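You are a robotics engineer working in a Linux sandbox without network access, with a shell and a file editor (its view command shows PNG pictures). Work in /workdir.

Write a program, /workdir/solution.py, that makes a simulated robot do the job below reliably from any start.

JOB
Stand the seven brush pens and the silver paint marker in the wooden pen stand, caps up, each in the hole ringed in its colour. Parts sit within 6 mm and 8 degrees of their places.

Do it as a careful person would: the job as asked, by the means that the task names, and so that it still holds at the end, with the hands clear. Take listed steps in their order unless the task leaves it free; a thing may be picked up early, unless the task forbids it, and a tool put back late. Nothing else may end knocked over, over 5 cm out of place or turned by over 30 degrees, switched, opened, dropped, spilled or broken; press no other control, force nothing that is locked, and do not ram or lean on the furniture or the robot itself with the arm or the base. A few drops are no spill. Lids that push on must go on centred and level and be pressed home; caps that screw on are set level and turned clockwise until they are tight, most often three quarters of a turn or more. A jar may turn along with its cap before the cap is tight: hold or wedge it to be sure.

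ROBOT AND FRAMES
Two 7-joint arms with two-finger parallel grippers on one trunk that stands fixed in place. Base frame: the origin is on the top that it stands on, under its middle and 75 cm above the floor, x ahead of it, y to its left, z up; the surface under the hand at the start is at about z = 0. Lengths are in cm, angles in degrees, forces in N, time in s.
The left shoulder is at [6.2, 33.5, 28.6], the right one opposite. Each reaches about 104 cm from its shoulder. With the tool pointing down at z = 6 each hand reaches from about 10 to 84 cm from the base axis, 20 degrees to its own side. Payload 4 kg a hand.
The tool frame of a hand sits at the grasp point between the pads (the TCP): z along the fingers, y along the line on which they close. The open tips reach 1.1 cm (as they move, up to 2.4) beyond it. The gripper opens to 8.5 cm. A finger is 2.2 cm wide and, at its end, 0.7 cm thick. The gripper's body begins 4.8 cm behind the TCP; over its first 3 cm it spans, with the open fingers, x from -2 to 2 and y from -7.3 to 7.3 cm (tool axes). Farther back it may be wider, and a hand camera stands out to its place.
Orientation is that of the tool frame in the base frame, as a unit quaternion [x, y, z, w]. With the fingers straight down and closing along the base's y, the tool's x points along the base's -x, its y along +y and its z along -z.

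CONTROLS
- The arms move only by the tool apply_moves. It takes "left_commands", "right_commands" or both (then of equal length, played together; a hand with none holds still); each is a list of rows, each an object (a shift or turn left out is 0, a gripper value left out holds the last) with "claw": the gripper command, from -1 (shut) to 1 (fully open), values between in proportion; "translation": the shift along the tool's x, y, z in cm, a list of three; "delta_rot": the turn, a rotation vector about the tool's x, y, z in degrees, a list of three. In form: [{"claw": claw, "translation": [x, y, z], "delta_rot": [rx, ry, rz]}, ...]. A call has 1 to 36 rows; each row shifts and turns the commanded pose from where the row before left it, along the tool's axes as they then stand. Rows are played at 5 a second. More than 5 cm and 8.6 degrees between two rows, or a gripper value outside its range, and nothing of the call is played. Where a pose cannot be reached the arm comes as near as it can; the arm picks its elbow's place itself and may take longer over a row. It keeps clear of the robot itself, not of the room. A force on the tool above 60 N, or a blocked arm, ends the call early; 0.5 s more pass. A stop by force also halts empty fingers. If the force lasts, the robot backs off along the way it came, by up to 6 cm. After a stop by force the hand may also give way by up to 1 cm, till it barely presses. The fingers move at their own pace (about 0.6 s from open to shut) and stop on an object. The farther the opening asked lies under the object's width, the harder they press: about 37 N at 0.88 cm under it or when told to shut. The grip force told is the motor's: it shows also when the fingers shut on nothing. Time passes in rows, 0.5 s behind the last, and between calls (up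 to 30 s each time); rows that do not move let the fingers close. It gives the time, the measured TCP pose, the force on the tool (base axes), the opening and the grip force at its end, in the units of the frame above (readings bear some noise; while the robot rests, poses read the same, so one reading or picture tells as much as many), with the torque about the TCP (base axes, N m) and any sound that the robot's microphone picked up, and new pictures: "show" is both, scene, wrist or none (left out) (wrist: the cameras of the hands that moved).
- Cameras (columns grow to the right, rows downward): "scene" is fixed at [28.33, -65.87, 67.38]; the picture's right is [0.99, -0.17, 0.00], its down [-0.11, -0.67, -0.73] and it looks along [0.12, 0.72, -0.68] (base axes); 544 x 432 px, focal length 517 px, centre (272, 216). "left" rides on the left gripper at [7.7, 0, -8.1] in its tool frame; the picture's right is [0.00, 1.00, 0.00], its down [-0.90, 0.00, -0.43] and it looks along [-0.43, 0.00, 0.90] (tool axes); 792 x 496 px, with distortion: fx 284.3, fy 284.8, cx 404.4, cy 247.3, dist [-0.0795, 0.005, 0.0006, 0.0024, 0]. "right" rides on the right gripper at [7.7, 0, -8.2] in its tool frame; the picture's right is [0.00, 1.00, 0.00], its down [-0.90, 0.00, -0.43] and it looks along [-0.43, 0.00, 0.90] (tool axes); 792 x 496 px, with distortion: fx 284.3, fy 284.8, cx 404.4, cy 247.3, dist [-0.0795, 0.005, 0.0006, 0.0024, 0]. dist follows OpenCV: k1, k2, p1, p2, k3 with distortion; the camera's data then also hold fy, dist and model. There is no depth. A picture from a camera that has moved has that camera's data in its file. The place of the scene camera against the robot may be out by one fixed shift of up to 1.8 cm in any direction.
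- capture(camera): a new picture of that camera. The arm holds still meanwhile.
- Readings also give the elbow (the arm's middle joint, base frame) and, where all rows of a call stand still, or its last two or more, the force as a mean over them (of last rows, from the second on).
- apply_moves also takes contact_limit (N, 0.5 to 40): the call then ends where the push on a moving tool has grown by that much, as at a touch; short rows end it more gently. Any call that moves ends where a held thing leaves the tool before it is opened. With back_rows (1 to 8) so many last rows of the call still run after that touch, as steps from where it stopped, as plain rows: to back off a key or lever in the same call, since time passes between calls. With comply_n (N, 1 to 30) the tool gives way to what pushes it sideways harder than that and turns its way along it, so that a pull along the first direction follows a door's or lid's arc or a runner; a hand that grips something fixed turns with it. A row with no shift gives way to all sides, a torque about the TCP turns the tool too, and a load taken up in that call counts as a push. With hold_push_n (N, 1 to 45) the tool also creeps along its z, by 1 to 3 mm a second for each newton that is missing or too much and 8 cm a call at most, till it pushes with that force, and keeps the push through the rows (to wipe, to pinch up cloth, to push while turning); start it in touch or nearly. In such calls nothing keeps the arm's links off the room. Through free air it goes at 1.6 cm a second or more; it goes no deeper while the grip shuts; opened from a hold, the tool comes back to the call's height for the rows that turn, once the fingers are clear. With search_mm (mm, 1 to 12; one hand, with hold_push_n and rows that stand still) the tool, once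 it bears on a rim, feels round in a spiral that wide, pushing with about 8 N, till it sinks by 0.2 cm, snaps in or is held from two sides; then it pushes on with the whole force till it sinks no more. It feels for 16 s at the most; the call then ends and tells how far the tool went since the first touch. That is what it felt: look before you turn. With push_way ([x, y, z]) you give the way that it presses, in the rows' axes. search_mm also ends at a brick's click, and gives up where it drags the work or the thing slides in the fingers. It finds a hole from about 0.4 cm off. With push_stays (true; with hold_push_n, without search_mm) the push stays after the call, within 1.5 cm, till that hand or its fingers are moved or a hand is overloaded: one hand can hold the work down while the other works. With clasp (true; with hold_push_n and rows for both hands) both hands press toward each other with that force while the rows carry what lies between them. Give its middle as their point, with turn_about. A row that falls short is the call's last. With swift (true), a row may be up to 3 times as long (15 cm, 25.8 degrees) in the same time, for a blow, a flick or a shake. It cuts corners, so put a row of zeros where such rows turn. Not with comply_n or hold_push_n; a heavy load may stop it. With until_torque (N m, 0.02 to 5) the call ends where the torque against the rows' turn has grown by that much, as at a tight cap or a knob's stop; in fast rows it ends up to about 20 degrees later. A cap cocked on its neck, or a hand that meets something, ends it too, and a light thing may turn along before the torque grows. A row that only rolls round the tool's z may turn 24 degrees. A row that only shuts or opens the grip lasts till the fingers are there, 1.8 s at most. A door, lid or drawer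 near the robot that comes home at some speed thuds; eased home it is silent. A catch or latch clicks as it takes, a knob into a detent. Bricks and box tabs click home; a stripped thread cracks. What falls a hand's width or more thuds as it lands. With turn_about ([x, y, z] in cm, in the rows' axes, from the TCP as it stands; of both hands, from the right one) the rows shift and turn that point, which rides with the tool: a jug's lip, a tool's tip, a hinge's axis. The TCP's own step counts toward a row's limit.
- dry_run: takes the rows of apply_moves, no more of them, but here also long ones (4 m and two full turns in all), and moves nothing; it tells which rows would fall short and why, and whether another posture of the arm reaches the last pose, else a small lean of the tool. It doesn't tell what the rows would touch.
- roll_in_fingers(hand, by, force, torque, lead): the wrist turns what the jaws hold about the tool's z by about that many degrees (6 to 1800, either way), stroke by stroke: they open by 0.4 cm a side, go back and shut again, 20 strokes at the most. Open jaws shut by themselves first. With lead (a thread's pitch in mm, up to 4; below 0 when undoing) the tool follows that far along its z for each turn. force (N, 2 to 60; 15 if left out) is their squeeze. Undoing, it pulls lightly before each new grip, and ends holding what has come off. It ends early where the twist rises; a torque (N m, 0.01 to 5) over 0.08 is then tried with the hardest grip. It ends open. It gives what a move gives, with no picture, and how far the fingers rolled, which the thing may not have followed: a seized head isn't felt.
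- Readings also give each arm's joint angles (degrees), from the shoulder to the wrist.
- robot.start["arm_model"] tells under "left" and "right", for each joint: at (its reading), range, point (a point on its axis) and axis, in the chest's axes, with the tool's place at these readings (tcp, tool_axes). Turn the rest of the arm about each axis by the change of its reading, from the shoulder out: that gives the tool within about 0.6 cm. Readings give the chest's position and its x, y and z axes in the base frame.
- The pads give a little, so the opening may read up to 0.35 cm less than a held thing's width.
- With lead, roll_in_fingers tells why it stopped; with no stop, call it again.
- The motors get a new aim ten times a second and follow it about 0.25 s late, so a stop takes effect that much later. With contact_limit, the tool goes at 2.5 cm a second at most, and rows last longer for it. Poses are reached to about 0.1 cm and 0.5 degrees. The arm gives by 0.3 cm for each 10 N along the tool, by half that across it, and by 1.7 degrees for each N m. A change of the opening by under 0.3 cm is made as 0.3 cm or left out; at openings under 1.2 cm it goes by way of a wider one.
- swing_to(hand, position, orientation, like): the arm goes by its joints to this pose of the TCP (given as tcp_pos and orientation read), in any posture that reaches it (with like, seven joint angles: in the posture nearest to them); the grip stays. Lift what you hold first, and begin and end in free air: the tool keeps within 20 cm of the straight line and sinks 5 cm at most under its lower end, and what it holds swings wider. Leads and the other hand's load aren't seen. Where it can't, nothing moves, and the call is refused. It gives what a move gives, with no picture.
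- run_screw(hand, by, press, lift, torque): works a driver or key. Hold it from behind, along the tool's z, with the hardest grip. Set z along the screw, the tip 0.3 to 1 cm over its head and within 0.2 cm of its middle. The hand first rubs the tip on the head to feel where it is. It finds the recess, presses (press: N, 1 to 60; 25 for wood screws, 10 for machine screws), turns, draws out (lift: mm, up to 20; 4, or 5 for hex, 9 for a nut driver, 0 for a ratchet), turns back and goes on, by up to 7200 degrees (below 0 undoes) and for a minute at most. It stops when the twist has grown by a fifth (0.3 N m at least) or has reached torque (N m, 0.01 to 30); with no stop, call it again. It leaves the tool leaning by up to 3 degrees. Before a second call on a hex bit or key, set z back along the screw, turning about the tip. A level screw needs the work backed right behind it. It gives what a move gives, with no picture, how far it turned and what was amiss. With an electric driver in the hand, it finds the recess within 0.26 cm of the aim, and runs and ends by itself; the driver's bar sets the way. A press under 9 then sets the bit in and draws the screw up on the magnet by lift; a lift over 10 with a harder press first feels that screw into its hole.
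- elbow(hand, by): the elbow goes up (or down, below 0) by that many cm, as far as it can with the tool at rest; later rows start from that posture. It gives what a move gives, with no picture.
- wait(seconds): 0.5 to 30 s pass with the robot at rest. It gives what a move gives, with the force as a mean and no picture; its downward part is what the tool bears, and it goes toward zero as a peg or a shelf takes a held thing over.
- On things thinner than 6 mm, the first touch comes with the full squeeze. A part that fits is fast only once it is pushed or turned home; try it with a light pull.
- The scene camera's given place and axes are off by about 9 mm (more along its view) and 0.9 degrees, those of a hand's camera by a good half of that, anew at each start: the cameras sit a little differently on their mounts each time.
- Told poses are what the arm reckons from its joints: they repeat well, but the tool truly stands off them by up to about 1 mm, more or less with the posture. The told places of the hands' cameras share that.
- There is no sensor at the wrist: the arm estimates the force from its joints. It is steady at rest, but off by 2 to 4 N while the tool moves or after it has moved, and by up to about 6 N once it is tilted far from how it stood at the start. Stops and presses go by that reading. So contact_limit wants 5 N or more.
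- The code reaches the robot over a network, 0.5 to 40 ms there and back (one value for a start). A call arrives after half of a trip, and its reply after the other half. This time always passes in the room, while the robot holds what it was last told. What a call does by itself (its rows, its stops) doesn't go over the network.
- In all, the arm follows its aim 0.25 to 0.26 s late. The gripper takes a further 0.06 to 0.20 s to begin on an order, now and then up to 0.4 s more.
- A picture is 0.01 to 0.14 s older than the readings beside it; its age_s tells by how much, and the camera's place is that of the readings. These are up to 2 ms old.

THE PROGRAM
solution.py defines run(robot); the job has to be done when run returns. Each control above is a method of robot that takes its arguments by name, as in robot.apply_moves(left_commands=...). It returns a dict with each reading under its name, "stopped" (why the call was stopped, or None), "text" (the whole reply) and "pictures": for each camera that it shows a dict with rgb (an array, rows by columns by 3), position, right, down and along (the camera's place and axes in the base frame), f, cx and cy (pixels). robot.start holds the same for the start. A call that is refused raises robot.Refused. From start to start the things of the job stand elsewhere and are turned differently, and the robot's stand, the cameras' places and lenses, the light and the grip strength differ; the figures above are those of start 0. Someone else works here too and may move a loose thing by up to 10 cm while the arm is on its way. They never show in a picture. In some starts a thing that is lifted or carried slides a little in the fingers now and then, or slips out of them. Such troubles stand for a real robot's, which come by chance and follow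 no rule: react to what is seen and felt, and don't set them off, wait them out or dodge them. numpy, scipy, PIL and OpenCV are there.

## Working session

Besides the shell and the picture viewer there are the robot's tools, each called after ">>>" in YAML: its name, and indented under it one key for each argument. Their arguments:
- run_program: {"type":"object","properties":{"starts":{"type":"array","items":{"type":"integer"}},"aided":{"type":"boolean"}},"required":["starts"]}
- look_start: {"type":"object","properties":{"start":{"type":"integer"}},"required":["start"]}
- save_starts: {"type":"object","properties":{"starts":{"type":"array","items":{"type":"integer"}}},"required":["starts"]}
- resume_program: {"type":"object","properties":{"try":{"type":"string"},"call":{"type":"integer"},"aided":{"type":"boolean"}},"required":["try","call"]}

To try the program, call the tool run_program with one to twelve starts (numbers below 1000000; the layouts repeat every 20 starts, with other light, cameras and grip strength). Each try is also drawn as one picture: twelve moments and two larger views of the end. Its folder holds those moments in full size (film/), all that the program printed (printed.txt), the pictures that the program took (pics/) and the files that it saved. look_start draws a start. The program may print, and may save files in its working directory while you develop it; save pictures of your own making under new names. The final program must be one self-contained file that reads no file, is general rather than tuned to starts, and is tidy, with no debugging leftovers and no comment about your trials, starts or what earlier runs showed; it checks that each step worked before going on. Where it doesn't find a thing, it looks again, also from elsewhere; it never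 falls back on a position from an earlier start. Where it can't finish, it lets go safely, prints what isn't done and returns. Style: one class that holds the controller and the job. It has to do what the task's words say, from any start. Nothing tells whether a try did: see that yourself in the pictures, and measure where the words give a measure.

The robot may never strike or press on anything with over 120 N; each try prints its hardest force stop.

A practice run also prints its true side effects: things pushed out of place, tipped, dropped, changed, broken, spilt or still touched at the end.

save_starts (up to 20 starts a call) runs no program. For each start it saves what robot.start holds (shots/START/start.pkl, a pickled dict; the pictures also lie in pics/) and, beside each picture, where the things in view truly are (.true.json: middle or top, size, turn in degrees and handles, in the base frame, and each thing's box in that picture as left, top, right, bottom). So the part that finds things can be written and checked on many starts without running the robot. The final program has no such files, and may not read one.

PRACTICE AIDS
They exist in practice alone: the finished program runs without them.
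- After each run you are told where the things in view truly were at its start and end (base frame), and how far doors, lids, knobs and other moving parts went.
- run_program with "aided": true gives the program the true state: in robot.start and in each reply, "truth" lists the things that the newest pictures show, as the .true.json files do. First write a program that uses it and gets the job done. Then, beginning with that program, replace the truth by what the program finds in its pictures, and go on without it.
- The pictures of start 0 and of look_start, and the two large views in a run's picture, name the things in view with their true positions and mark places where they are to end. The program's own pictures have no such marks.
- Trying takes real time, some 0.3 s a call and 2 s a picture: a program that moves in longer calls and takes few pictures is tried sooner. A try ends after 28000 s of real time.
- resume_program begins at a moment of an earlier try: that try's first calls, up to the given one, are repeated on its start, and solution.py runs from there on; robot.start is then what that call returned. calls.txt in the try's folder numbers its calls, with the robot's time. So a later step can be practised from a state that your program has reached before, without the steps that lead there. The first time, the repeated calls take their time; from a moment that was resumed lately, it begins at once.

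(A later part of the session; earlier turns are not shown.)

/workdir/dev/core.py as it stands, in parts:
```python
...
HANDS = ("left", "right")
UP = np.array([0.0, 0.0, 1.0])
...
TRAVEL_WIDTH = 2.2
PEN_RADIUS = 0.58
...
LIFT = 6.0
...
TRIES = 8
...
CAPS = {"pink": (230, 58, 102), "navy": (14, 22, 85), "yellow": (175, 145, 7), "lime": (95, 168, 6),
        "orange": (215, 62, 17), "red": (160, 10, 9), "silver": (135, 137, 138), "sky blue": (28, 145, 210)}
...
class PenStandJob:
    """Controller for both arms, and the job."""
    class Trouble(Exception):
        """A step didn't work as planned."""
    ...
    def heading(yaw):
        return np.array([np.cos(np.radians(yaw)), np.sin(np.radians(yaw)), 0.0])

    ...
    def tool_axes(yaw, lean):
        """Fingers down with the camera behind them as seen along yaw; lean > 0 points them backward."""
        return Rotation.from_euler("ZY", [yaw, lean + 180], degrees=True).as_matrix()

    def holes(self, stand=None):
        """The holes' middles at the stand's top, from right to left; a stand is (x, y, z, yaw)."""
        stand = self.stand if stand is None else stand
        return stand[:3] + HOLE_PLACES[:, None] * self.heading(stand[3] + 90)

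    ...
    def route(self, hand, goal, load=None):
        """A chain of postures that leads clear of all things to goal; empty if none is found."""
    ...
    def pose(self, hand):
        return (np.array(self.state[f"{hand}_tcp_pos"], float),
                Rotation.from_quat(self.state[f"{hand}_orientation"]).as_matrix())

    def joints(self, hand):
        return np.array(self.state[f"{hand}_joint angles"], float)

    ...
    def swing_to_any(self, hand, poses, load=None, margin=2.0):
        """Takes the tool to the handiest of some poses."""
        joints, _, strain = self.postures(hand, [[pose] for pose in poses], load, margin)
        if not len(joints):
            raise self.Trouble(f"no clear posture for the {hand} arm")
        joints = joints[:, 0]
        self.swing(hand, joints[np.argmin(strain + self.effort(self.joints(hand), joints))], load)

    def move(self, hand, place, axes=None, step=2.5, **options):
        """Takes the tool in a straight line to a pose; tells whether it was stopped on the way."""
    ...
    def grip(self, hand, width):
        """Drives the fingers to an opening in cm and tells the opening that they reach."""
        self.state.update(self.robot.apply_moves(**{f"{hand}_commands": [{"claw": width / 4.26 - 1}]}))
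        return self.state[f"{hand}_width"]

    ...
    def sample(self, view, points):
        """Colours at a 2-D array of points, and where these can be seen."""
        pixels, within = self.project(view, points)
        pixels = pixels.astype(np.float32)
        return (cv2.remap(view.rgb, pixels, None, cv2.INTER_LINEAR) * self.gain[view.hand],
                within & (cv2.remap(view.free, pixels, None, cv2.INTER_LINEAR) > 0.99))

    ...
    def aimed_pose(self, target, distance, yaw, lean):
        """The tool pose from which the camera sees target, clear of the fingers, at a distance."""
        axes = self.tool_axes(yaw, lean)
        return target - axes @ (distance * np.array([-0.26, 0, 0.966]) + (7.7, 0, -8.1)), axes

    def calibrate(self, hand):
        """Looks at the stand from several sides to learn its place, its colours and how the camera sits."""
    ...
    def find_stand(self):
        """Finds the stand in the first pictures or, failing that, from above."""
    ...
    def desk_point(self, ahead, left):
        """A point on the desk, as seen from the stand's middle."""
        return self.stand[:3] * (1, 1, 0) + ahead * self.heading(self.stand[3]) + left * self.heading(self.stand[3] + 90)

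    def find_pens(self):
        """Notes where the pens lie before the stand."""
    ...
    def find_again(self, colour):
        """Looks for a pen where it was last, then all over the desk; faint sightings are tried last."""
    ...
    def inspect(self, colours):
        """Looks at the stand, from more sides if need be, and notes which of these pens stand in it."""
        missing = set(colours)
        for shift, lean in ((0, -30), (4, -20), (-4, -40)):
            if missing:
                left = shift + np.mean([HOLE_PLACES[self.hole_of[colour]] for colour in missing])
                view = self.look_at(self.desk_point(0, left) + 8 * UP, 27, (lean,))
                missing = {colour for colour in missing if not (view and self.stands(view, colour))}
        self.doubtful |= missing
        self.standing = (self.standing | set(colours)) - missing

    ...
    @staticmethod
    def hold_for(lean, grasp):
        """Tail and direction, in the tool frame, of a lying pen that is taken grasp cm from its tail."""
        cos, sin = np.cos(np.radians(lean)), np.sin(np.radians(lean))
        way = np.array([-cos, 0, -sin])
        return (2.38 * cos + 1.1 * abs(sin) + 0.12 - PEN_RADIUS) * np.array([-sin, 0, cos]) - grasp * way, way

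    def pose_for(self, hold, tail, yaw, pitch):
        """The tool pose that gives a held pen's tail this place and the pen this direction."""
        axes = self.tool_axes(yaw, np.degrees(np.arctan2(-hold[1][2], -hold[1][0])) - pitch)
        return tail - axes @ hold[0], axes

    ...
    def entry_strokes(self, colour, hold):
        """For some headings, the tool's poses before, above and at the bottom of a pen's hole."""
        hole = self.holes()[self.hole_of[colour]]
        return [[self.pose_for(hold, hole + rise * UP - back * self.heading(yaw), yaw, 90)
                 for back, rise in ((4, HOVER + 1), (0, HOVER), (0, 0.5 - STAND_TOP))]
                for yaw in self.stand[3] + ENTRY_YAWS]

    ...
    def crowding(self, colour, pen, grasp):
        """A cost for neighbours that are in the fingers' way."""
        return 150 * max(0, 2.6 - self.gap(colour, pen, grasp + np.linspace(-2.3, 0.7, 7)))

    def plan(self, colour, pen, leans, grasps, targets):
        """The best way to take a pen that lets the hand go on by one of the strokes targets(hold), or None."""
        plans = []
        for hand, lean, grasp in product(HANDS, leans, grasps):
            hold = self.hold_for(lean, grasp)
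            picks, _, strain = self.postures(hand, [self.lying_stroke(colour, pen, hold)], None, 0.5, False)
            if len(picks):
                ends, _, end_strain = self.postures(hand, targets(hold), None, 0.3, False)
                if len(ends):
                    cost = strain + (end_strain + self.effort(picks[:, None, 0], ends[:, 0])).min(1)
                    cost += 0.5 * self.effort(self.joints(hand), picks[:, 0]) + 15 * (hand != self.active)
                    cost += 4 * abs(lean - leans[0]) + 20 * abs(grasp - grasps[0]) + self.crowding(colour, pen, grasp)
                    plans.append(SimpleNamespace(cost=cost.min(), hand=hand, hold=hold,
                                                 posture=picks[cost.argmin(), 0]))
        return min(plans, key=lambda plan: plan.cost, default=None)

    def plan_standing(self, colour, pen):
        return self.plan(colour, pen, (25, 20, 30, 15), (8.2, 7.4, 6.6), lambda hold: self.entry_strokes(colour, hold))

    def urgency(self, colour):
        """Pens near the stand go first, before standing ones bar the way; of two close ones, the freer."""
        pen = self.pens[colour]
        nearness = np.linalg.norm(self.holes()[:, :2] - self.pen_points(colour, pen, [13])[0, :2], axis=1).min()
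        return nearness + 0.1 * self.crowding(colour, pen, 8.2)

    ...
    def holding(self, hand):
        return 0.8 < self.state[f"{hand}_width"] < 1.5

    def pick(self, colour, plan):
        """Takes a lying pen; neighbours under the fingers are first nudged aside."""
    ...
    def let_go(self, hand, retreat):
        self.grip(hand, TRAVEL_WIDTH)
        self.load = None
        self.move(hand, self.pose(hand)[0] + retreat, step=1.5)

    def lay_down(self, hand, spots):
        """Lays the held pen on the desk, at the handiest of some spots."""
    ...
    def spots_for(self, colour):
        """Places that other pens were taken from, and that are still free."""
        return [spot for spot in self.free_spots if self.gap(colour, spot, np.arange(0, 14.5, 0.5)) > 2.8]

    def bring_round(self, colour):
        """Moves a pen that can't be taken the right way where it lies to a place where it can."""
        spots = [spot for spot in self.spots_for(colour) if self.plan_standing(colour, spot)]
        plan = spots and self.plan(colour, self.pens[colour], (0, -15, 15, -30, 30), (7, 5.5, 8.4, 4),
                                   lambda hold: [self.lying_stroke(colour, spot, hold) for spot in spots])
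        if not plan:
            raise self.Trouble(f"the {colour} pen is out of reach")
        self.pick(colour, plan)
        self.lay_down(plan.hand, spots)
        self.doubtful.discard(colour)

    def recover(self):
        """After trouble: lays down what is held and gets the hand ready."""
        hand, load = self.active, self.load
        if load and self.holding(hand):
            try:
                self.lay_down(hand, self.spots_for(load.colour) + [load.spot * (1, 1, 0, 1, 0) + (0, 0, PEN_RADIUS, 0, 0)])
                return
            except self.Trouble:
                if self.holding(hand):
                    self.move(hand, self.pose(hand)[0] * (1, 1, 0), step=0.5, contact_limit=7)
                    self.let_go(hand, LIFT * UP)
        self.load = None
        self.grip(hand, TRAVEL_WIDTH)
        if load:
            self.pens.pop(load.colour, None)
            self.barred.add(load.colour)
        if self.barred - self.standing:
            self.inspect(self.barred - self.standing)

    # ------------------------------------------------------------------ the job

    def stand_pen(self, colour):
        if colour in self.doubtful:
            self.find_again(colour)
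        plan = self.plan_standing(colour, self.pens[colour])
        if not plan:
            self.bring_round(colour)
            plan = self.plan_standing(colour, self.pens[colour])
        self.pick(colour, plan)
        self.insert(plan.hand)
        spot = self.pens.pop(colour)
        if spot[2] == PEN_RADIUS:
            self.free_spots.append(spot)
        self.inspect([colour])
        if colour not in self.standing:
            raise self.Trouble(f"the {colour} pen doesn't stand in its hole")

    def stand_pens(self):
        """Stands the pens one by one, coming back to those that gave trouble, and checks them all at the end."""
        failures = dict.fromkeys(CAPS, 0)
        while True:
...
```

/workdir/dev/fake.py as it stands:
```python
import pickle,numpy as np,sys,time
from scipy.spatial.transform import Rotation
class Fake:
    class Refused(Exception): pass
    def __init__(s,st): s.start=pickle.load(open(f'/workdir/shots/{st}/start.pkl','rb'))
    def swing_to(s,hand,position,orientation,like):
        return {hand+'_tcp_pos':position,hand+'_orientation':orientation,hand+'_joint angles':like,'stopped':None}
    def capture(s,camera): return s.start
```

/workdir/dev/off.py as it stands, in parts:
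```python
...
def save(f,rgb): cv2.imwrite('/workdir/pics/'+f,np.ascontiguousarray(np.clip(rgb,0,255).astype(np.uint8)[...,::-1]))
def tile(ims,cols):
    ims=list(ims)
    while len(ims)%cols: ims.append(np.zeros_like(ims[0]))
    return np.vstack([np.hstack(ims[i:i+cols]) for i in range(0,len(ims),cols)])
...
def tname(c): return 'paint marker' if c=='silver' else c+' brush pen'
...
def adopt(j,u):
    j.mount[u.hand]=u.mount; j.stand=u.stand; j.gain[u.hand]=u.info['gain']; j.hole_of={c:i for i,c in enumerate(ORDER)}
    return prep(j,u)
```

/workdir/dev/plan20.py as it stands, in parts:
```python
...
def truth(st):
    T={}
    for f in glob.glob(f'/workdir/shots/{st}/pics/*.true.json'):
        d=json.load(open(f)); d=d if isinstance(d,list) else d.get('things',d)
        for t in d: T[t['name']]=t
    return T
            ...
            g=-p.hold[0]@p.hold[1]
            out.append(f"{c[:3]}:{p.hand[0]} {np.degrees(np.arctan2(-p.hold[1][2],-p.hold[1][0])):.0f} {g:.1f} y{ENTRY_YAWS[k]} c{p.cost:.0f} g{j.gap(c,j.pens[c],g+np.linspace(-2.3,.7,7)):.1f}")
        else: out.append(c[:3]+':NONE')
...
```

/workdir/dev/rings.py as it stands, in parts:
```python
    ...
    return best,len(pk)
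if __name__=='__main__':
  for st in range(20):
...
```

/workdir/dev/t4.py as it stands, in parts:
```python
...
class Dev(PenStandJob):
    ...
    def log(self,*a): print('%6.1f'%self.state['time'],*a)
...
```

```bash
cd /workdir/dev; export OMP_NUM_THREADS=1 OPENBLAS_NUM_THREADS=1; python - <<'E'
s=open('core.py').read()
def rep(a,b):
    global s
    assert s.count(a)==1,(s.count(a),a)
    s=s.replace(a,b)
rep('''    def hold_for(lean, grasp):
        """Tail and direction, in the tool frame, of a lying pen that is taken grasp cm from its tail."""
        cos, sin = np.cos(np.radians(lean)), np.sin(np.radians(lean))
        way = np.array([-cos, 0, -sin])
''','''    def hold_for(lean, grasp, facing):
        """Tail and direction, in the tool frame, of a lying pen that is taken grasp cm from its tail.

        The camera is on the tail's side if facing is 1, and on the cap's if it is -1."""
        cos, sin = np.cos(np.radians(lean)), np.sin(np.radians(lean))
        way = facing * np.array([-cos, 0, -sin])
''')
rep('''        axes = self.tool_axes(yaw, np.degrees(np.arctan2(-hold[1][2], -hold[1][0])) - pitch)
''','''        x, _, z = hold[1]
        lean = np.degrees(np.arctan(z / x))
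        axes = self.tool_axes(yaw, lean - pitch) if x < 0 else self.tool_axes(yaw + 180, lean + pitch)
''')
rep('''    def plan(self, colour, pen, leans, grasps, targets):''','''    def plan(self, colour, pen, leans, grasps, facings, targets):''')
rep('''        for hand, lean, grasp in product(HANDS, leans, grasps):
            hold = self.hold_for(lean, grasp)
''','''        for hand, lean, grasp, facing in product(HANDS, leans, grasps, facings):
            hold = self.hold_for(lean, grasp, facing)
''')
rep('''                    cost += 4 * abs(lean - leans[0]) + 20 * abs(grasp - grasps[0]) + self.crowding(colour, pen, grasp)
''','''                    cost += 4 * abs(lean - leans[0]) + 20 * abs(grasp - grasps[0]) + 100 * (facing < 0)
                    cost += self.crowding(colour, pen, grasp)
''')
rep('''        return self.plan(colour, pen, (25, 20, 30, 15), (8.2, 7.4, 6.6), lambda hold: self.entry_strokes(colour, hold))
''','''        return self.plan(colour, pen, (25, 20, 30, 15), (8.2, 7.4, 6.6), (1,),
                         lambda hold: self.entry_strokes(colour, hold))
''')
rep('''(0, -15, 15, -30, 30), (7, 5.5, 8.4, 4),
''','''(0, -20, 20, -40, 40), (7, 5.5, 8.4, 3, 11), (1, -1),
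''')
a=s.index('    def recover(self):')
s=s[:a]+'''    def recover(self):
        """After trouble: lays down what is held, or looks whether what was lost has landed in its hole."""
        hand, load = self.active, self.load
        if load and self.holding(hand):
            spot = np.array([*load.spot[:2], PEN_RADIUS, load.spot[3], 0])
            if self.attempt(self.lay_down, hand, self.spots_for(load.colour) + [spot]):
                return
            if self.holding(hand):
                self.move(hand, self.pose(hand)[0] * (1, 1, 0), step=0.5, contact_limit=7)
                self.let_go(hand, LIFT * UP)
        self.load = None
        self.grip(hand, TRAVEL_WIDTH)
        if load:
            self.pens.pop(load.colour, None)
            self.barred.add(load.colour)
        self.inspect(self.barred - self.standing)

    # ------------------------------------------------------------------ the job

    def attempt(self, step, *arguments):
        """Makes a step and tells whether it worked."""
        try:
            step(*arguments)
        except (self.Trouble, self.robot.Refused) as trouble:
            print(f"Trouble: {trouble}.")
            return False
        return True

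    def prepare(self):
        self.find_stand()
        for hand in HANDS:
            self.calibrate(hand)
        self.find_pens()

    def stand_pen(self, colour):
        if colour in self.doubtful:
            self.find_again(colour)
        plan = self.plan_standing(colour, self.pens[colour])
        if not plan:
            self.bring_round(colour)
            plan = self.plan_standing(colour, self.pens[colour])
        self.pick(colour, plan)
        self.insert(plan.hand)
        spot = self.pens.pop(colour)
        if spot[2] == PEN_RADIUS:
            self.free_spots.append(spot)
        self.inspect([colour])
        if colour not in self.standing:
            raise self.Trouble(f"the {colour} pen doesn't stand in its hole")

    def stand_pens(self):
        """Stands the pens one by one, coming back to those that gave trouble, and checks them all at the end."""
        failures = dict.fromkeys(CAPS, 0)
        while True:
            if len(self.standing) == len(CAPS):
                self.inspect(CAPS)
            open_ones = [colour for colour in CAPS if colour not in self.standing and failures[colour] < TRIES]
            if not open_ones:
                return
            colour = min(open_ones, key=lambda colour: 6 * failures[colour] ** 2
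                         + (self.urgency(colour) if colour in self.pens else 0))
            if not self.attempt(self.stand_pen, colour):
                failures[colour] += 1
                self.attempt(self.recover)

    def withdraw(self):
        """Takes the hand in use well clear, with its camera on the stand."""
        self.swing_to_any(self.active, [self.aimed_pose(self.stand[:3], 42, self.stand[3] + yaw, lean)
                                        for yaw in (-20, 0, 20) for lean in (-25, -15)])

    def run(self):
        if self.attempt(self.prepare):
            self.attempt(self.stand_pens)
            self.attempt(self.withdraw)
        missing = ", ".join(colour for colour in CAPS if colour not in self.standing)
        print(f"Not done, not in the stand: {missing}." if missing else "All eight pens stand in their holes.")


def run(robot):
    PenStandJob(robot).run()
'''
rep('''        self.standing = (self.standing | set(colours)) - missing''','''        self.standing = (self.standing | set(colours)) - missing''')
open('core.py','w').write(s)
t=open('t4.py').read()
t=t.replace("np.degrees(np.arctan2(-p.hold[1][2],-p.hold[1][0]))","np.degrees(np.arctan2(-p.hold[1][2],-p.hold[1][0]))")
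open('t4.py','w').write(t)
E
cat > t5.py <<'E'

# practice harness: lets pens go on purpose to exercise the recovery
Base=Dev
class Dev(Base):
    count=0; mode=None; seen=set()
    def stand_pen(self,c):
        if c not in self.seen:
            self.seen.add(c); self.count+=1
            if self.count==1: self.rng=np.random.default_rng(int(abs(self.robot.start['left_tcp_pos'][0])*100))
            self.mode=MODES.get(self.count) or (c=='silver' and MODES.get('silver')) or None
        return Base.stand_pen(self,c)
    def drop(self,hand):
        self.log('DROP',self.mode,'at',self.pose(hand)[0]); self.mode=None
        self.grip(hand,2.2); self.robot.wait(seconds=1.0); self.grip(hand,0)
    def swing(self,hand,goal,load=None):
        if load is not None and self.mode in('lift','mid','late'):
            if self.mode!='lift':
                chain=np.array([self.joints(hand)]+self.route(hand,goal,load)); f=(self.rng.uniform(.25,.6) if self.mode=='mid' else self.rng.uniform(.8,1))*(len(chain)-1)
                Base.swing(self,hand,np.array([np.interp(f,range(len(chain)),chain[:,k]) for k in range(7)]),load)
            self.drop(hand); raise self.Trouble('let go on purpose')
        return Base.swing(self,hand,goal,load)
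    def gauge(self,view,c,hold):
        r=Base.gauge(self,view,c,hold)
        if self.mode=='hover': self.drop(view.hand)
        return r
    def insert(self,hand):
        if self.mode=='paper':
            self.mode=None; c=self.load.colour
            self.lay_down(hand,[np.array([*self.desk_point(-24.5,l)[:2],PEN_RADIUS,y,0]) for l in (39,-38.5) for y in range(-60,61,20)]); self.pens.pop(c)
            raise self.Trouble('laid on paper on purpose')
        return Base.insert(self,hand)
E
cat core.py t4.py > ../solution.py; echo "MODES={2:'lift',4:'mid',6:'hover',7:'mid','silver':'paper'}" >> ../solution.py; cat t5.py >> ../solution.py; cd ..; python -c "import solution"; cd dev; python plan20.py 13 | cut -c1-200; grep -n "hold_for" *.py | grep -v core | cut -c1-80
```

```text
13 [45.  6.] 10 sky:NONE | sil:r 25 8.2 y0 c196 g2.6 | lim:r 20 8.2 y-15 c203 g2.6 | ora:r 20 8.2 y-15 c203 g7.8 | yel:r 25 8.2 y-30 c198 g3.1 | red:r 25 8.2 y0 c167 g25.3 | nav:r 25 8.2 y-30 c280 g2.
dbg20.py:12:        hold=j.hold_for(lean,g)
dbg20.py:21:hold=j.hold_for(25,8.2); tail,way=hold
mkg.py:9:        u.mount=j.mount[u.hand]; u.info.update(gain=j.gain[u.hand],hold
reach.py:8:    S=[j.lying_stroke('red',pen+(0,0,0,t,0),j.hold_for(l,g)) for l in
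```

>>> run_program:
  starts: [400,401,413]
  aided: true

```text
start 400: the program ran to its end; ended at 688 s after 327 calls; force stops 0; side effects: none; picture: runs/016_start400/film.png
truly, at the start (base frame, cm): sky blue brush pen middle [30.8, 17.5, 0.6], turned -127.0 degrees; paint marker middle [29.6, 8.2, 0.6], turned -112.0 degrees; red brush pen middle [25.8, 5.6, 0.6], turned -99.0 degrees; orange brush pen middle [37.6, -4.6, 0.6], turned 161.0 degrees; lime brush pen middle [34.9, -2.3, 0.6], turned 175.0 degrees; yellow brush pen middle [26.9, -17.2, 0.6], turned -73.0 degrees; navy brush pen middle [28.8, -20.1, 0.6], turned -66.0 degrees; pink brush pen middle [33.4, -28.7, 0.6], turned -62.0 degrees; dish of blue paint middle [55.0, -18.0, 1.5], turned -90.0 degrees; dish of yellow paint middle [54.0, -30.5, 1.5], turned -90.0 degrees; pink pen cap middle [37.9, -26.3, 0.7], turned -62.0 degrees; navy pen cap middle [33.5, -17.9, 0.7], turned -66.0 degrees; pen pot middle [50.0, 22.0, 4.9], turned -90.0 degrees; orange pen cap middle [36.0, -9.5, 0.7], turned 161.0 degrees; yellow pen cap middle [31.8, -15.7, 0.7], turned -73.0 degrees; rinsing glass middle [52.0, -44.0, 4.6], turned -90.0 degrees
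truly, at the end (base frame, cm): sky blue brush pen middle [45.2, 9.8, 7.1], turned 75.0 degrees; paint marker middle [44.7, 5.7, 9.6], turned 117.0 degrees; red brush pen middle [45.0, 2.1, 7.1], turned -119.0 degrees; orange brush pen middle [45.4, -1.9, 7.1], turned -42.0 degrees; lime brush pen middle [45.0, -6.1, 7.1], turned -151.0 degrees; yellow brush pen middle [45.0, -10.0, 7.1], turned 55.0 degrees; navy brush pen middle [45.0, -14.0, 7.1], turned -122.0 degrees; pink brush pen middle [44.9, -18.0, 7.1], turned -90.0 degrees; lime pen cap middle [45.1, -6.0, 12.3], turned -151.0 degrees; orange pen cap middle [45.8, -1.8, 12.2], turned -42.0 degrees; red pen cap middle [45.0, 2.0, 12.3], turned -119.0 degrees; yellow pen cap middle [45.0, -10.1, 12.3], turned 55.0 degrees; navy pen cap middle [45.0, -13.9, 12.3], turned -122.0 degrees; sky blue pen cap middle [45.3, 9.5, 12.3], turned 75.0 degrees; pink pen cap middle [44.9, -18.0, 12.3], turned -90.0 degrees; paint marker cap middle [45.0, 6.0, 3.9], turned 117.0 degrees
truly, parts that move: dial turns from 0 (shut) to 355 (open) degrees: 0 at the start, 0 to 0 on the way, 0 at the end
Trouble: laid on paper on purpose.
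Trouble: the silver pen is out of reach.
Trouble: let go on purpose.
Trouble: let go on purpose.
Trouble: let go on purpose.
All eight pens stand in their holes.
 685.5

start 401: the program ran to its end; ended at 1359 s after 676 calls; force stops 0; side effects: none; picture: runs/016_start401/film.png
truly, at the start (base frame, cm): sky blue brush pen middle [39.0, 21.3, 0.6], turned -88.0 degrees; paint marker middle [34.6, 13.2, 0.6], turned -112.0 degrees; red brush pen middle [30.8, 10.6, 0.6], turned -99.0 degrees; orange brush pen middle [42.1, -0.5, 0.6], turned 164.0 degrees; lime brush pen middle [39.9, 2.7, 0.6], turned 175.0 degrees; yellow brush pen middle [31.9, -12.2, 0.6], turned -73.0 degrees; navy brush pen middle [41.9, -23.6, 0.6], turned -66.0 degrees; pink brush pen middle [33.5, -17.6, 0.6], turned -66.0 degrees; pink pen cap middle [38.2, -15.5, 0.7], turned -66.0 degrees; navy pen cap middle [46.5, -21.4, 0.7], turned -66.0 degrees; sky blue pen cap middle [44.1, 21.6, 0.6], turned -88.0 degrees; yellow pen cap middle [36.8, -10.7, 0.7], turned -73.0 degrees; pen pot middle [55.0, 27.0, 4.9], turned -90.0 degrees; paint marker cap middle [39.9, 11.1, 0.6], turned -112.0 degrees; orange pen cap middle [40.8, -5.4, 0.7], turned 164.0 degrees; red pen cap middle [35.9, 9.7, 0.6], turned -99.0 degrees
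truly, at the end (base frame, cm): sky blue brush pen middle [49.7, 15.0, 7.1], turned -57.0 degrees; paint marker middle [25.4, 40.2, 0.6], turned -130.0 degrees; red brush pen middle [50.0, 6.9, 7.1], turned -82.0 degrees; orange brush pen middle [50.0, 3.1, 7.1], turned -150.0 degrees; lime brush pen middle [49.7, -1.0, 7.1], turned 4.0 degrees; yellow brush pen middle [50.2, -4.8, 7.1], turned -60.0 degrees; navy brush pen middle [50.0, -9.0, 7.1], turned 75.0 degrees; pink brush pen middle [50.2, -13.1, 7.1], turned 23.0 degrees; lime pen cap middle [49.3, -1.1, 12.2], turned 4.0 degrees; orange pen cap middle [50.1, 3.2, 12.3], turned -150.0 degrees; red pen cap middle [50.0, 6.8, 12.3], turned -82.0 degrees; yellow pen cap middle [50.2, -4.6, 12.3], turned -60.0 degrees; navy pen cap middle [50.1, -9.1, 12.3], turned 75.0 degrees; sky blue pen cap middle [49.4, 15.1, 12.3], turned -57.0 degrees; pink pen cap middle [50.4, -13.3, 12.3], turned 23.0 degrees; drawing marker middle [32.8, -2.1, 0.6], turned -77.0 degrees
truly, parts that move: dial turns from 0 (shut) to 355 (open) degrees: 0 at the start, 0 to 0 on the way, 0 at the end
Trouble: let go on purpose.
Trouble: laid on paper on purpose.
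Trouble: the silver pen isn't where it was.
Trouble: let go on purpose.
Trouble: the red pen slipped out of the fingers.
Trouble: let go on purpose.
Trouble: the lime pen isn't where it was.
Trouble: the fingers don't get hold of the silver pen.
Trouble: the silver pen isn't where it was.
Trouble: the silver pen isn't where it was.
Trouble: the silver pen isn't where it was.
Trouble: the silver pen isn't to be seen.
Trouble: the fingers don't get hold of the silver pen.
Not done, not in the stand: silver.
Troubl

start 413: the program ran to its end; ended at 696 s after 372 calls; force stops 0; side effects: none; picture: runs/016_start413/film.png
truly, at the start (base frame, cm): sky blue brush pen middle [37.0, 28.1, 0.6], turned -89.0 degrees; paint marker middle [29.6, 18.2, 0.6], turned -112.0 degrees; red brush pen middle [22.8, 16.5, 0.6], turned -100.0 degrees; orange brush pen middle [37.1, 4.5, 0.6], turned 164.0 degrees; lime brush pen middle [34.9, 7.7, 0.6], turned 175.0 degrees; yellow brush pen middle [26.9, -7.2, 0.6], turned -73.0 degrees; navy brush pen middle [28.8, -10.1, 0.6], turned -66.0 degrees; pink brush pen middle [25.4, -13.4, 0.6], turned -75.0 degrees; desk lamp plug middle [66.3, 47.0, 13.0], turned -90.0 degrees; dial middle [44.0, 45.0, 4.8], turned to 0.0 degrees (shut 0.0, open 355.0); pen pot middle [50.0, 32.0, 4.9], turned -90.0 degrees; kitchen timer middle [44.0, 45.0, 1.7], turned -80.0 degrees; desk lamp middle [40.1, 64.0, 22.8], turned -68.0 degrees; desk lamp cord middle [60.9, 55.5, 1.8]; desk lamp switch middle [48.5, 62.4, 2.2], slid to -0.0 (shut 0.0, open 0.2); sky blue pen cap middle [42.1, 28.3, 0.6], turned -89.0 degrees
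truly, at the end (base frame, cm): sky blue brush pen middle [44.7, 20.0, 7.1], turned -73.0 degrees; paint marker middle [45.0, 16.0, 6.9], turned -91.0 degrees; red brush pen middle [44.8, 11.8, 7.1], turned 0.0 degrees; orange brush pen middle [45.0, 8.0, 7.1], turned -104.0 degrees; lime brush pen middle [45.2, 3.8, 7.1], turned 106.0 degrees; yellow brush pen middle [45.0, 0.0, 7.1], turned -60.0 degrees; navy brush pen middle [45.0, -4.3, 7.1], turned -120.0 degrees; pink brush pen middle [45.0, -8.1, 7.1], turned -15.0 degrees; yellow pen cap middle [44.9, 0.0, 12.3], turned -60.0 degrees; navy pen cap middle [45.0, -4.5, 12.3], turned -120.0 degrees; lime pen cap middle [45.4, 3.5, 12.2], turned 106.0 degrees; orange pen cap middle [44.9, 8.1, 12.3], turned -104.0 degrees; pink pen cap middle [45.0, -8.2, 12.3], turned -15.0 degrees; red pen cap middle [44.6, 11.7, 12.3], turned 0.0 degrees; paint marker cap middle [45.0, 16.1, 12.6], turned -91.0 degrees; sky blue pen cap middle [44.5, 20.0, 12.3], turned -73.0 degrees
truly, parts that move: dial turns from 0 (shut) to 355 (open) degrees: 0 at the start, 0 to 0 on the way, 0 at the end; desk lamp switch slides from 0 (shut) to 2 (open) mm: -0 at the start, -0 to -0 on the way, -0 at the end
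Trouble: the sky blue pen is out of reach.
Trouble: let go on purpose.
Trouble: let go on purpose.
Trouble: the navy pen doesn't go into its hole.
Trouble: let go on purpose.
Trouble: the pink pen isn't where it was.
All eight pens stand in their holes.
 693.7
```

```bash
cd /workdir; for r in 400 401; do echo == $r; awk '/PEN/{p=($3=="silver")} p' runs/016_start$r/log.txt | grep -v "stands v.* \(red\|lime\|navy\|pink\|yellow\|orange\|sky\)" | sed -E 's/ +/ /g' | cut -c1-165 | head -52; done
```

```text
== 400
 61.1 PEN silver
 61.1 pick left lean 25 grasp 8.2 cost 171 [ 29.84 8.12 0.58 338.28 0. ]
 67.7 pick v 12 silver score 0.88 moved [-0.14 0. 0. 0.58 0. ] err [-0.27 0.06 -0.02] truth ([29.6, 8.2, 0.6], -22.0, 90)
 85.5 let go, tail at [ 15.3 -46.77 0.63]
Trouble: laid on paper on purpose.
 88.4 PEN silver
 88.4 find again silver
 147.5 measure_pen v 22 silver score 0.51 moved [-0.03 0.01 0. 0.2 0. ] err [ -0.76 -18.24 -0.02] truth ([20.6, -42.6, 0.6], 38.0, 90)
 147.5 measure_pen v 22 silver score 0.53 moved [-0.03 -0.18 -0.05 0.08 -5.44] err [ -0.76 -18.43 -0.04] truth ([20.6, -42.6, 0.6], 38.0, 90)
 152.1 measure_pen v 24 silver score 0.39 moved [ 0. 0. 0. -0.04 0. ] err [ 0.5 0.74 -0.02] truth ([20.6, -42.6, 0.6], 38.0, 90)
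 152.1 measure_pen v 24 silver score 0.44 moved [-0.07 -0.02 0.01 0.26 0.1 ] err [0.21 0.79 1.65] truth ([20.6, -42.6, 0.6], 38.0, 90)
 152.1 bring round silver
Trouble: the silver pen is out of reach.
 586.8 PEN silver
 586.8 bring round silver
 586.8 pick left lean -20 grasp 7.0 cost 328 [ 20.81 -42.14 0.58 224.55 0. ]
 609.9 pick v 69 silver score 0.52 moved [ 0.13 -0.29 0. 1.3 0. ] err [ 0.62 0.46 -0.02] truth ([20.6, -42.6, 0.6], 38.0, 90)
 628.9 let go, tail at [35.83 3.88 0.57]
 631.0 pick left lean 25 grasp 8.2 cost 222 [ 35.22 -2.81 0.58 264.87 0. ]
 635.8 pick v 70 silver score 0.77 moved [-0.07 0.36 0. 1.02 0. ] err [-0.02 1.05 -0.02] truth ([35.2, -3.1, 0.6], 85.0, 90)
 655.5 gauge v 71 q 0.43 tail shift [-0.02 -0.01 0.47] tilt 0.6 err [-0.02 -0.05 -0.6 ] 180
 660.7 stop short by [-0.03 -0.07 2.67] F [-1.0, 2.1, 1.3] w 1.12 stopped in row 15 (left hand): the force on the tool changed
 677.8 let go, tail at [45.12 6.21 2.59]
 684.1 stands v 72 silver score 0.54 moved [-0. -0.19 -0. 0. 2.46] err [ 0.26 0.13 -2.7 ] truth ([44.7, 5.7, 9.6], 207.0, 175)
 685.5 stands v 73 silver score 0.47 moved [-0. -0.17 -0. 0. 4. ] err [ 0.26 0.16 -2.7 ] truth ([44.7, 5.7, 9.6], 207.0, 175)
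All eight pens stand in their holes.
== 401
 200.2 PEN silver
 200.2 pick right lean 25 grasp 8.2 cost 172 [ 34.83 13.17 0.58 338.55 0. ]
 208.6 pick v 25 silver score 0.89 moved [-0.14 0.02 0. 0.19 0. ] err [-0.28 0.14 -0.02] truth ([34.6, 13.2, 0.6], -22.0, 90)
 223.7 let go, tail at [20.38 44.42 0.67]
Trouble: laid on paper on purpose.
 226.7 PEN silver
 226.7 find again silver
 249.2 measure_pen v 30 silver score 0.25 moved [ 0.06 -0.09 0. -0.64 0. ] err [ 8.84 -31.32 -0.02] truth ([25.4, 40.2, 0.6], -40.0, 90)
 249.2 measure_pen v 30 silver score 0.26 moved [ 0.01 -0.1 -0.05 -0.48 -2.28] err [ 8.84 -31.31 0.1 ] truth ([25.4, 40.2, 0.6], -40.0, 90)
 295.3 measure_pen v 37 silver score 0.42 moved [-0.09 -0.07 0. 2.7 0. ] err [ 13.22 -36.57 -0.02] truth ([25.4, 40.2, 0.6], -40.0, 90)
 295.3 measure_pen v 37 silver score 0.43 moved [-0.33 -0.22 -0.54 4.2 3.41] err [ 13.19 -36.63 -0.1 ] truth ([25.4, 40.2, 0.6], -40.0, 90)
 295.3 pick right lean 25 grasp 7.4 cost 454 [ 38.65 3.23 0.58 274.07 0. ]
 305.2 pick v 38 silver score 0.42 moved [-0.18 -0.14 0. 0.92 0. ] err [ 13.03 -36.7 -0.02] truth ([25.4, 40.2, 0.6], -40.0, 90)
 310.4 stop short by [0. 0. 1.07] F [0.3, -0.3, 1.9] w 1.8 stopped in row 7 (right hand): the force on the tool changed
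 312.5 pick v 39 silver score 0.38 moved [0.03 0.49 0. 0.23 0. ] err [ 13.06 -36.22 -0.02] truth ([25.4, 40.2, 0.6], -40.0, 90)
 317.9 stop short by [-0.01 0.03 1.06] F [-0.2, -1.8, 1.7] w 1.8 stopped in row 6 (right hand): the force on the tool changed
 319.7 pick v 40 silver score 0.35 moved [-0.02 -0.83 0. -0.34 0. ] err [ 13.04 -37.04 -0.02] truth ([25.4, 40.2, 0.6], -40.0, 90)
Trouble: the silver pen isn't where it was.
 671.3 PEN silver
 671.3 find again silver
 676.1 measure_pen v 81 silver score 0.45 moved [-0.09 0.06 0. 0.32 0. ] err [ 13.28 -41.5 -0.02] truth ([25.4, 40.2, 0.6], -40.0, 90)
 676.1 measure_pen v 81 silver score 0.53 moved [-0.06 0.26 0.1 -0.49 0.26] err [ 13.33 -41.25 0.52] truth ([25.4, 40.2, 0.6], -40.0, 90)
 699.6 measure_pen v 86 silver score 0.30 moved [ 0.3 0.13 0. -0.9 0. ] err [ 13.72 -41.17 -0.02] truth ([25.4, 40.2, 0.6], -40.0, 90)
 699.6 measure_pen v 86 silver score 0.31 moved [ 0.32 0.14 -0.09 -0.84 -1.79] err [ 13.73 -41.16 -0.1 ] truth ([25.4, 40.2, 0.6], -40.0, 90)
 747.6 measure_pen v 93 silver score 0.44 moved [-0.02 0.02 0. 0.75 0. ] err [ 13.77 -41.37 -0.02] truth ([25.4, 40.2, 0.6], -40.0, 90)
 747.6 measure_pen v 93 silver score 0.46 moved [-0.02 -0.03 -0.05 1.26 -2.64] err [ 13.77 -41.42 -0.05] truth ([25.4, 40.2, 0.6], -40.0, 90)
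 747.6 pick left lean 25 grasp 8.2 cost 186 [39.13 -0.78 0.58 96.23 0. ]
 754.6 pick v 94 silver score 0.56 moved [-0.17 -0.26 0. 0.19 0. ] err [ 13.6 -41.64 -0.02] truth ([25.4, 40.2, 0.6], -40.0, 90)
 763.5 pick v 95 silver score 0.55 moved [ 0.38 -0.04 0. -0.04 0. ] err [ 13.99 -41.68 -0.02] truth ([25.4, 40.2, 0.6], -40.0, 90)
 772.7 pick v 96 silver score 0.53 moved [ 0.19 -0.14 0. -0.35 0. ] err [ 14.17 -41.81 -0.02] truth ([25.4, 40.2, 0.6], -40.0, 90)
 782.1 pick v 97 silver score 0.54 moved [ 0.25 0.2 0. -0.38 0. ] err [ 14.41 -41.61 -0.02] truth ([25.4, 40.2, 0.6], -40.0, 90)
Trouble: the fingers don't get hold of the silver pen.
 791.8 PEN silver
 791.8 find again silver
 797.9 measure_pen v 99 silver score 0.40 moved [ 0.02 0.06 0. -0.11 0. ] err [ 15.15 -41.32 -0.02] truth ([25.4, 40.2, 0.6], -40.0, 90)
 797.9 measure_pen v 99 silver score 0.50 moved [-0.02 -0. 0.1 -0.05 -0.14] err [ 14.99 -41.44 0.52] truth ([25.4, 40.2, 0.6], -40.0, 90)
 821.6 measure_pen v 104 silver score 0.24 moved [-0. -0.02 0. 0.04 0. ] err [34.63 -9.63 -0.02] truth ([25.4, 40.2, 0.6], -40.0, 90)
 821.6 measure_pen v 104 silver score 0.23 moved [-0.06 0.05 0.09 0.39 -0.45] err [34.5 -9.77 0.37] truth ([25.4, 40.2, 0.6], -40.0, 90)
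 870.4 measure_pen v 111 silver score 0.44 moved [-0.02 0.05 0. -0.06 0. ] err [ 14.93 -41.19 -0.02] truth ([25.4, 40.2, 0.6], -40.0, 90)
 870.4 measure_pen v 111 silver score 0.44 moved [-0.02 0.04 -0.05 0.23 -0.71] err [ 14.93 -41.2 -0.07] truth ([25.4, 40.2, 0.6], -40.0, 90)
 870.4 pick left lean 25 grasp 8.2 cost 182 [40.3 -0.59 0.58 94.59 0. ]
 877.2 pick v 112 silver score 0.55 moved [ 0.22 -0.13 0. -0.69 0. ] err [ 15.15 -41.32 -0.02] truth ([25.4, 40.2, 0.6], -40.0, 90)
 886.2 pick v 113 silver score 0.49 moved [-0.68 -0.12 0. 2.03 0. ] err [ 14.48 -41.44 -0.02] truth ([25.4, 40.2, 0.6], -40.0, 90)
Trouble: the silver pen isn't where it was.
 887.0 PEN silver
 887.0 find again silver
 893.4 measure_pen v 115 silver score 0.28 moved [ 0.08 0.15 0. -1.2 0. ] err [ 1.76 -40.3 -0.02] truth ([25.4, 40.2, 0.6], -40.0, 90)
 893.4 measure_pen v 115 silver score 0.30 moved [ 0.03 -0.05 0.16 -0.34 -1.4 ] err [ 2.81 -40.5 5.32] truth ([25.4, 40.2, 0.6], -40.0, 90)
 920.0 measure_pen v 119 silver score 0.46 moved [ 0.12 -0.01 0. 0.37 0. ] err [ -0.48 -96.61 -0.02] truth ([25.4, 40.2, 0.6], -40.0, 90)
 920.0 measure_pen v 119 silver score 0.47 moved [ 0.03 -0.08 0. -0.34 0.98] err [ -0.69 -96.59 0.4 ] truth ([25.4, 40.2, 0.6], -40.0, 90)
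 934.9 measure_pen v 122 silver score 0.27 moved [ 0.01 0. 0. -0.05 0. ] err [34.62 -9.71 -0.02] truth ([25.4, 40.2, 0.6], -40.0, 90)
 934.9 measure_pen v 122 silver score 0.28 moved [-0.01 0.04 -0.13 0.13 2.14] err [ 34.14 -10.95 1.64] truth ([25.4, 40.2, 0.6], -40.0, 90)
```

```bash
cd /workdir/dev; export OMP_NUM_THREADS=1 OPENBLAS_NUM_THREADS=1; cat > dbg25.py <<'E'
from off import *
from core import *
j=PenStandJob(fake.Fake(0))
def load(run,i):
    d=pickle.load(open(f'/workdir/runs/{run}/view_{i:03d}.pkl','rb')); d['rgb']=d['rgb'].astype(np.float32); return SimpleNamespace(**d)
def strip(run,i,pen=None):
    u=load(run,i); v=adopt(j,u)
    if pen is None:
        t=u.truth[tname('silver')]; pen=np.array([*t['centre'][:2],.58,t['yaw']+90,0])
    w=j.heading(pen[3]); a=j.heading(pen[3]+90)
    P=pen[:3]+np.arange(-9,9,.025)[None,:,None]*w+np.arange(-2,2,.025)[:,None,None]*a+.3*UP
    im=j.sample(v,P)[0].clip(0,255).astype(np.uint8).copy(); cv2.putText(im,f'{run[-3:]}:{i}',(2,14),0,.5,(255,0,255),1); return im
if __name__=='__main__':
    L=[('016_start400',i) for i in (12,10,23,24,69,70)]
    for f in sorted(glob.glob('/workdir/runs/016_start401/view_*.pkl'))[26:40]:
        i=int(f[-7:-4]); u=load('016_start401',i)
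        if tname('silver') in u.truth:
            v=adopt(j,u); c=np.array(u.truth[tname('silver')]['centre'])
            if j.sample(v,c[None,None])[1].all() and np.linalg.norm(v.place-c)<45: L.append(('016_start401',i))
    print(L)
    ims=[strip(*a) for a in L[:9]]
    ims+=[strip('016_start400',22,np.array([19.84,-60.8,.58,0,0])),strip('016_start401',94,np.array([39,-1,.58,96.4,0])),strip('016_start401',38,np.array([38.5,3.1,.58,275,0]))]
    save('sv.png',tile(ims,2))
E
python dbg25.py
```

```text
[('016_start400', 12), ('016_start400', 10), ('016_start400', 23), ('016_start400', 24), ('016_start400', 69), ('016_start400', 70), ('016_start401', 28), ('016_start401', 30), ('016_start401', 34), ('016_start401', 37)]
```

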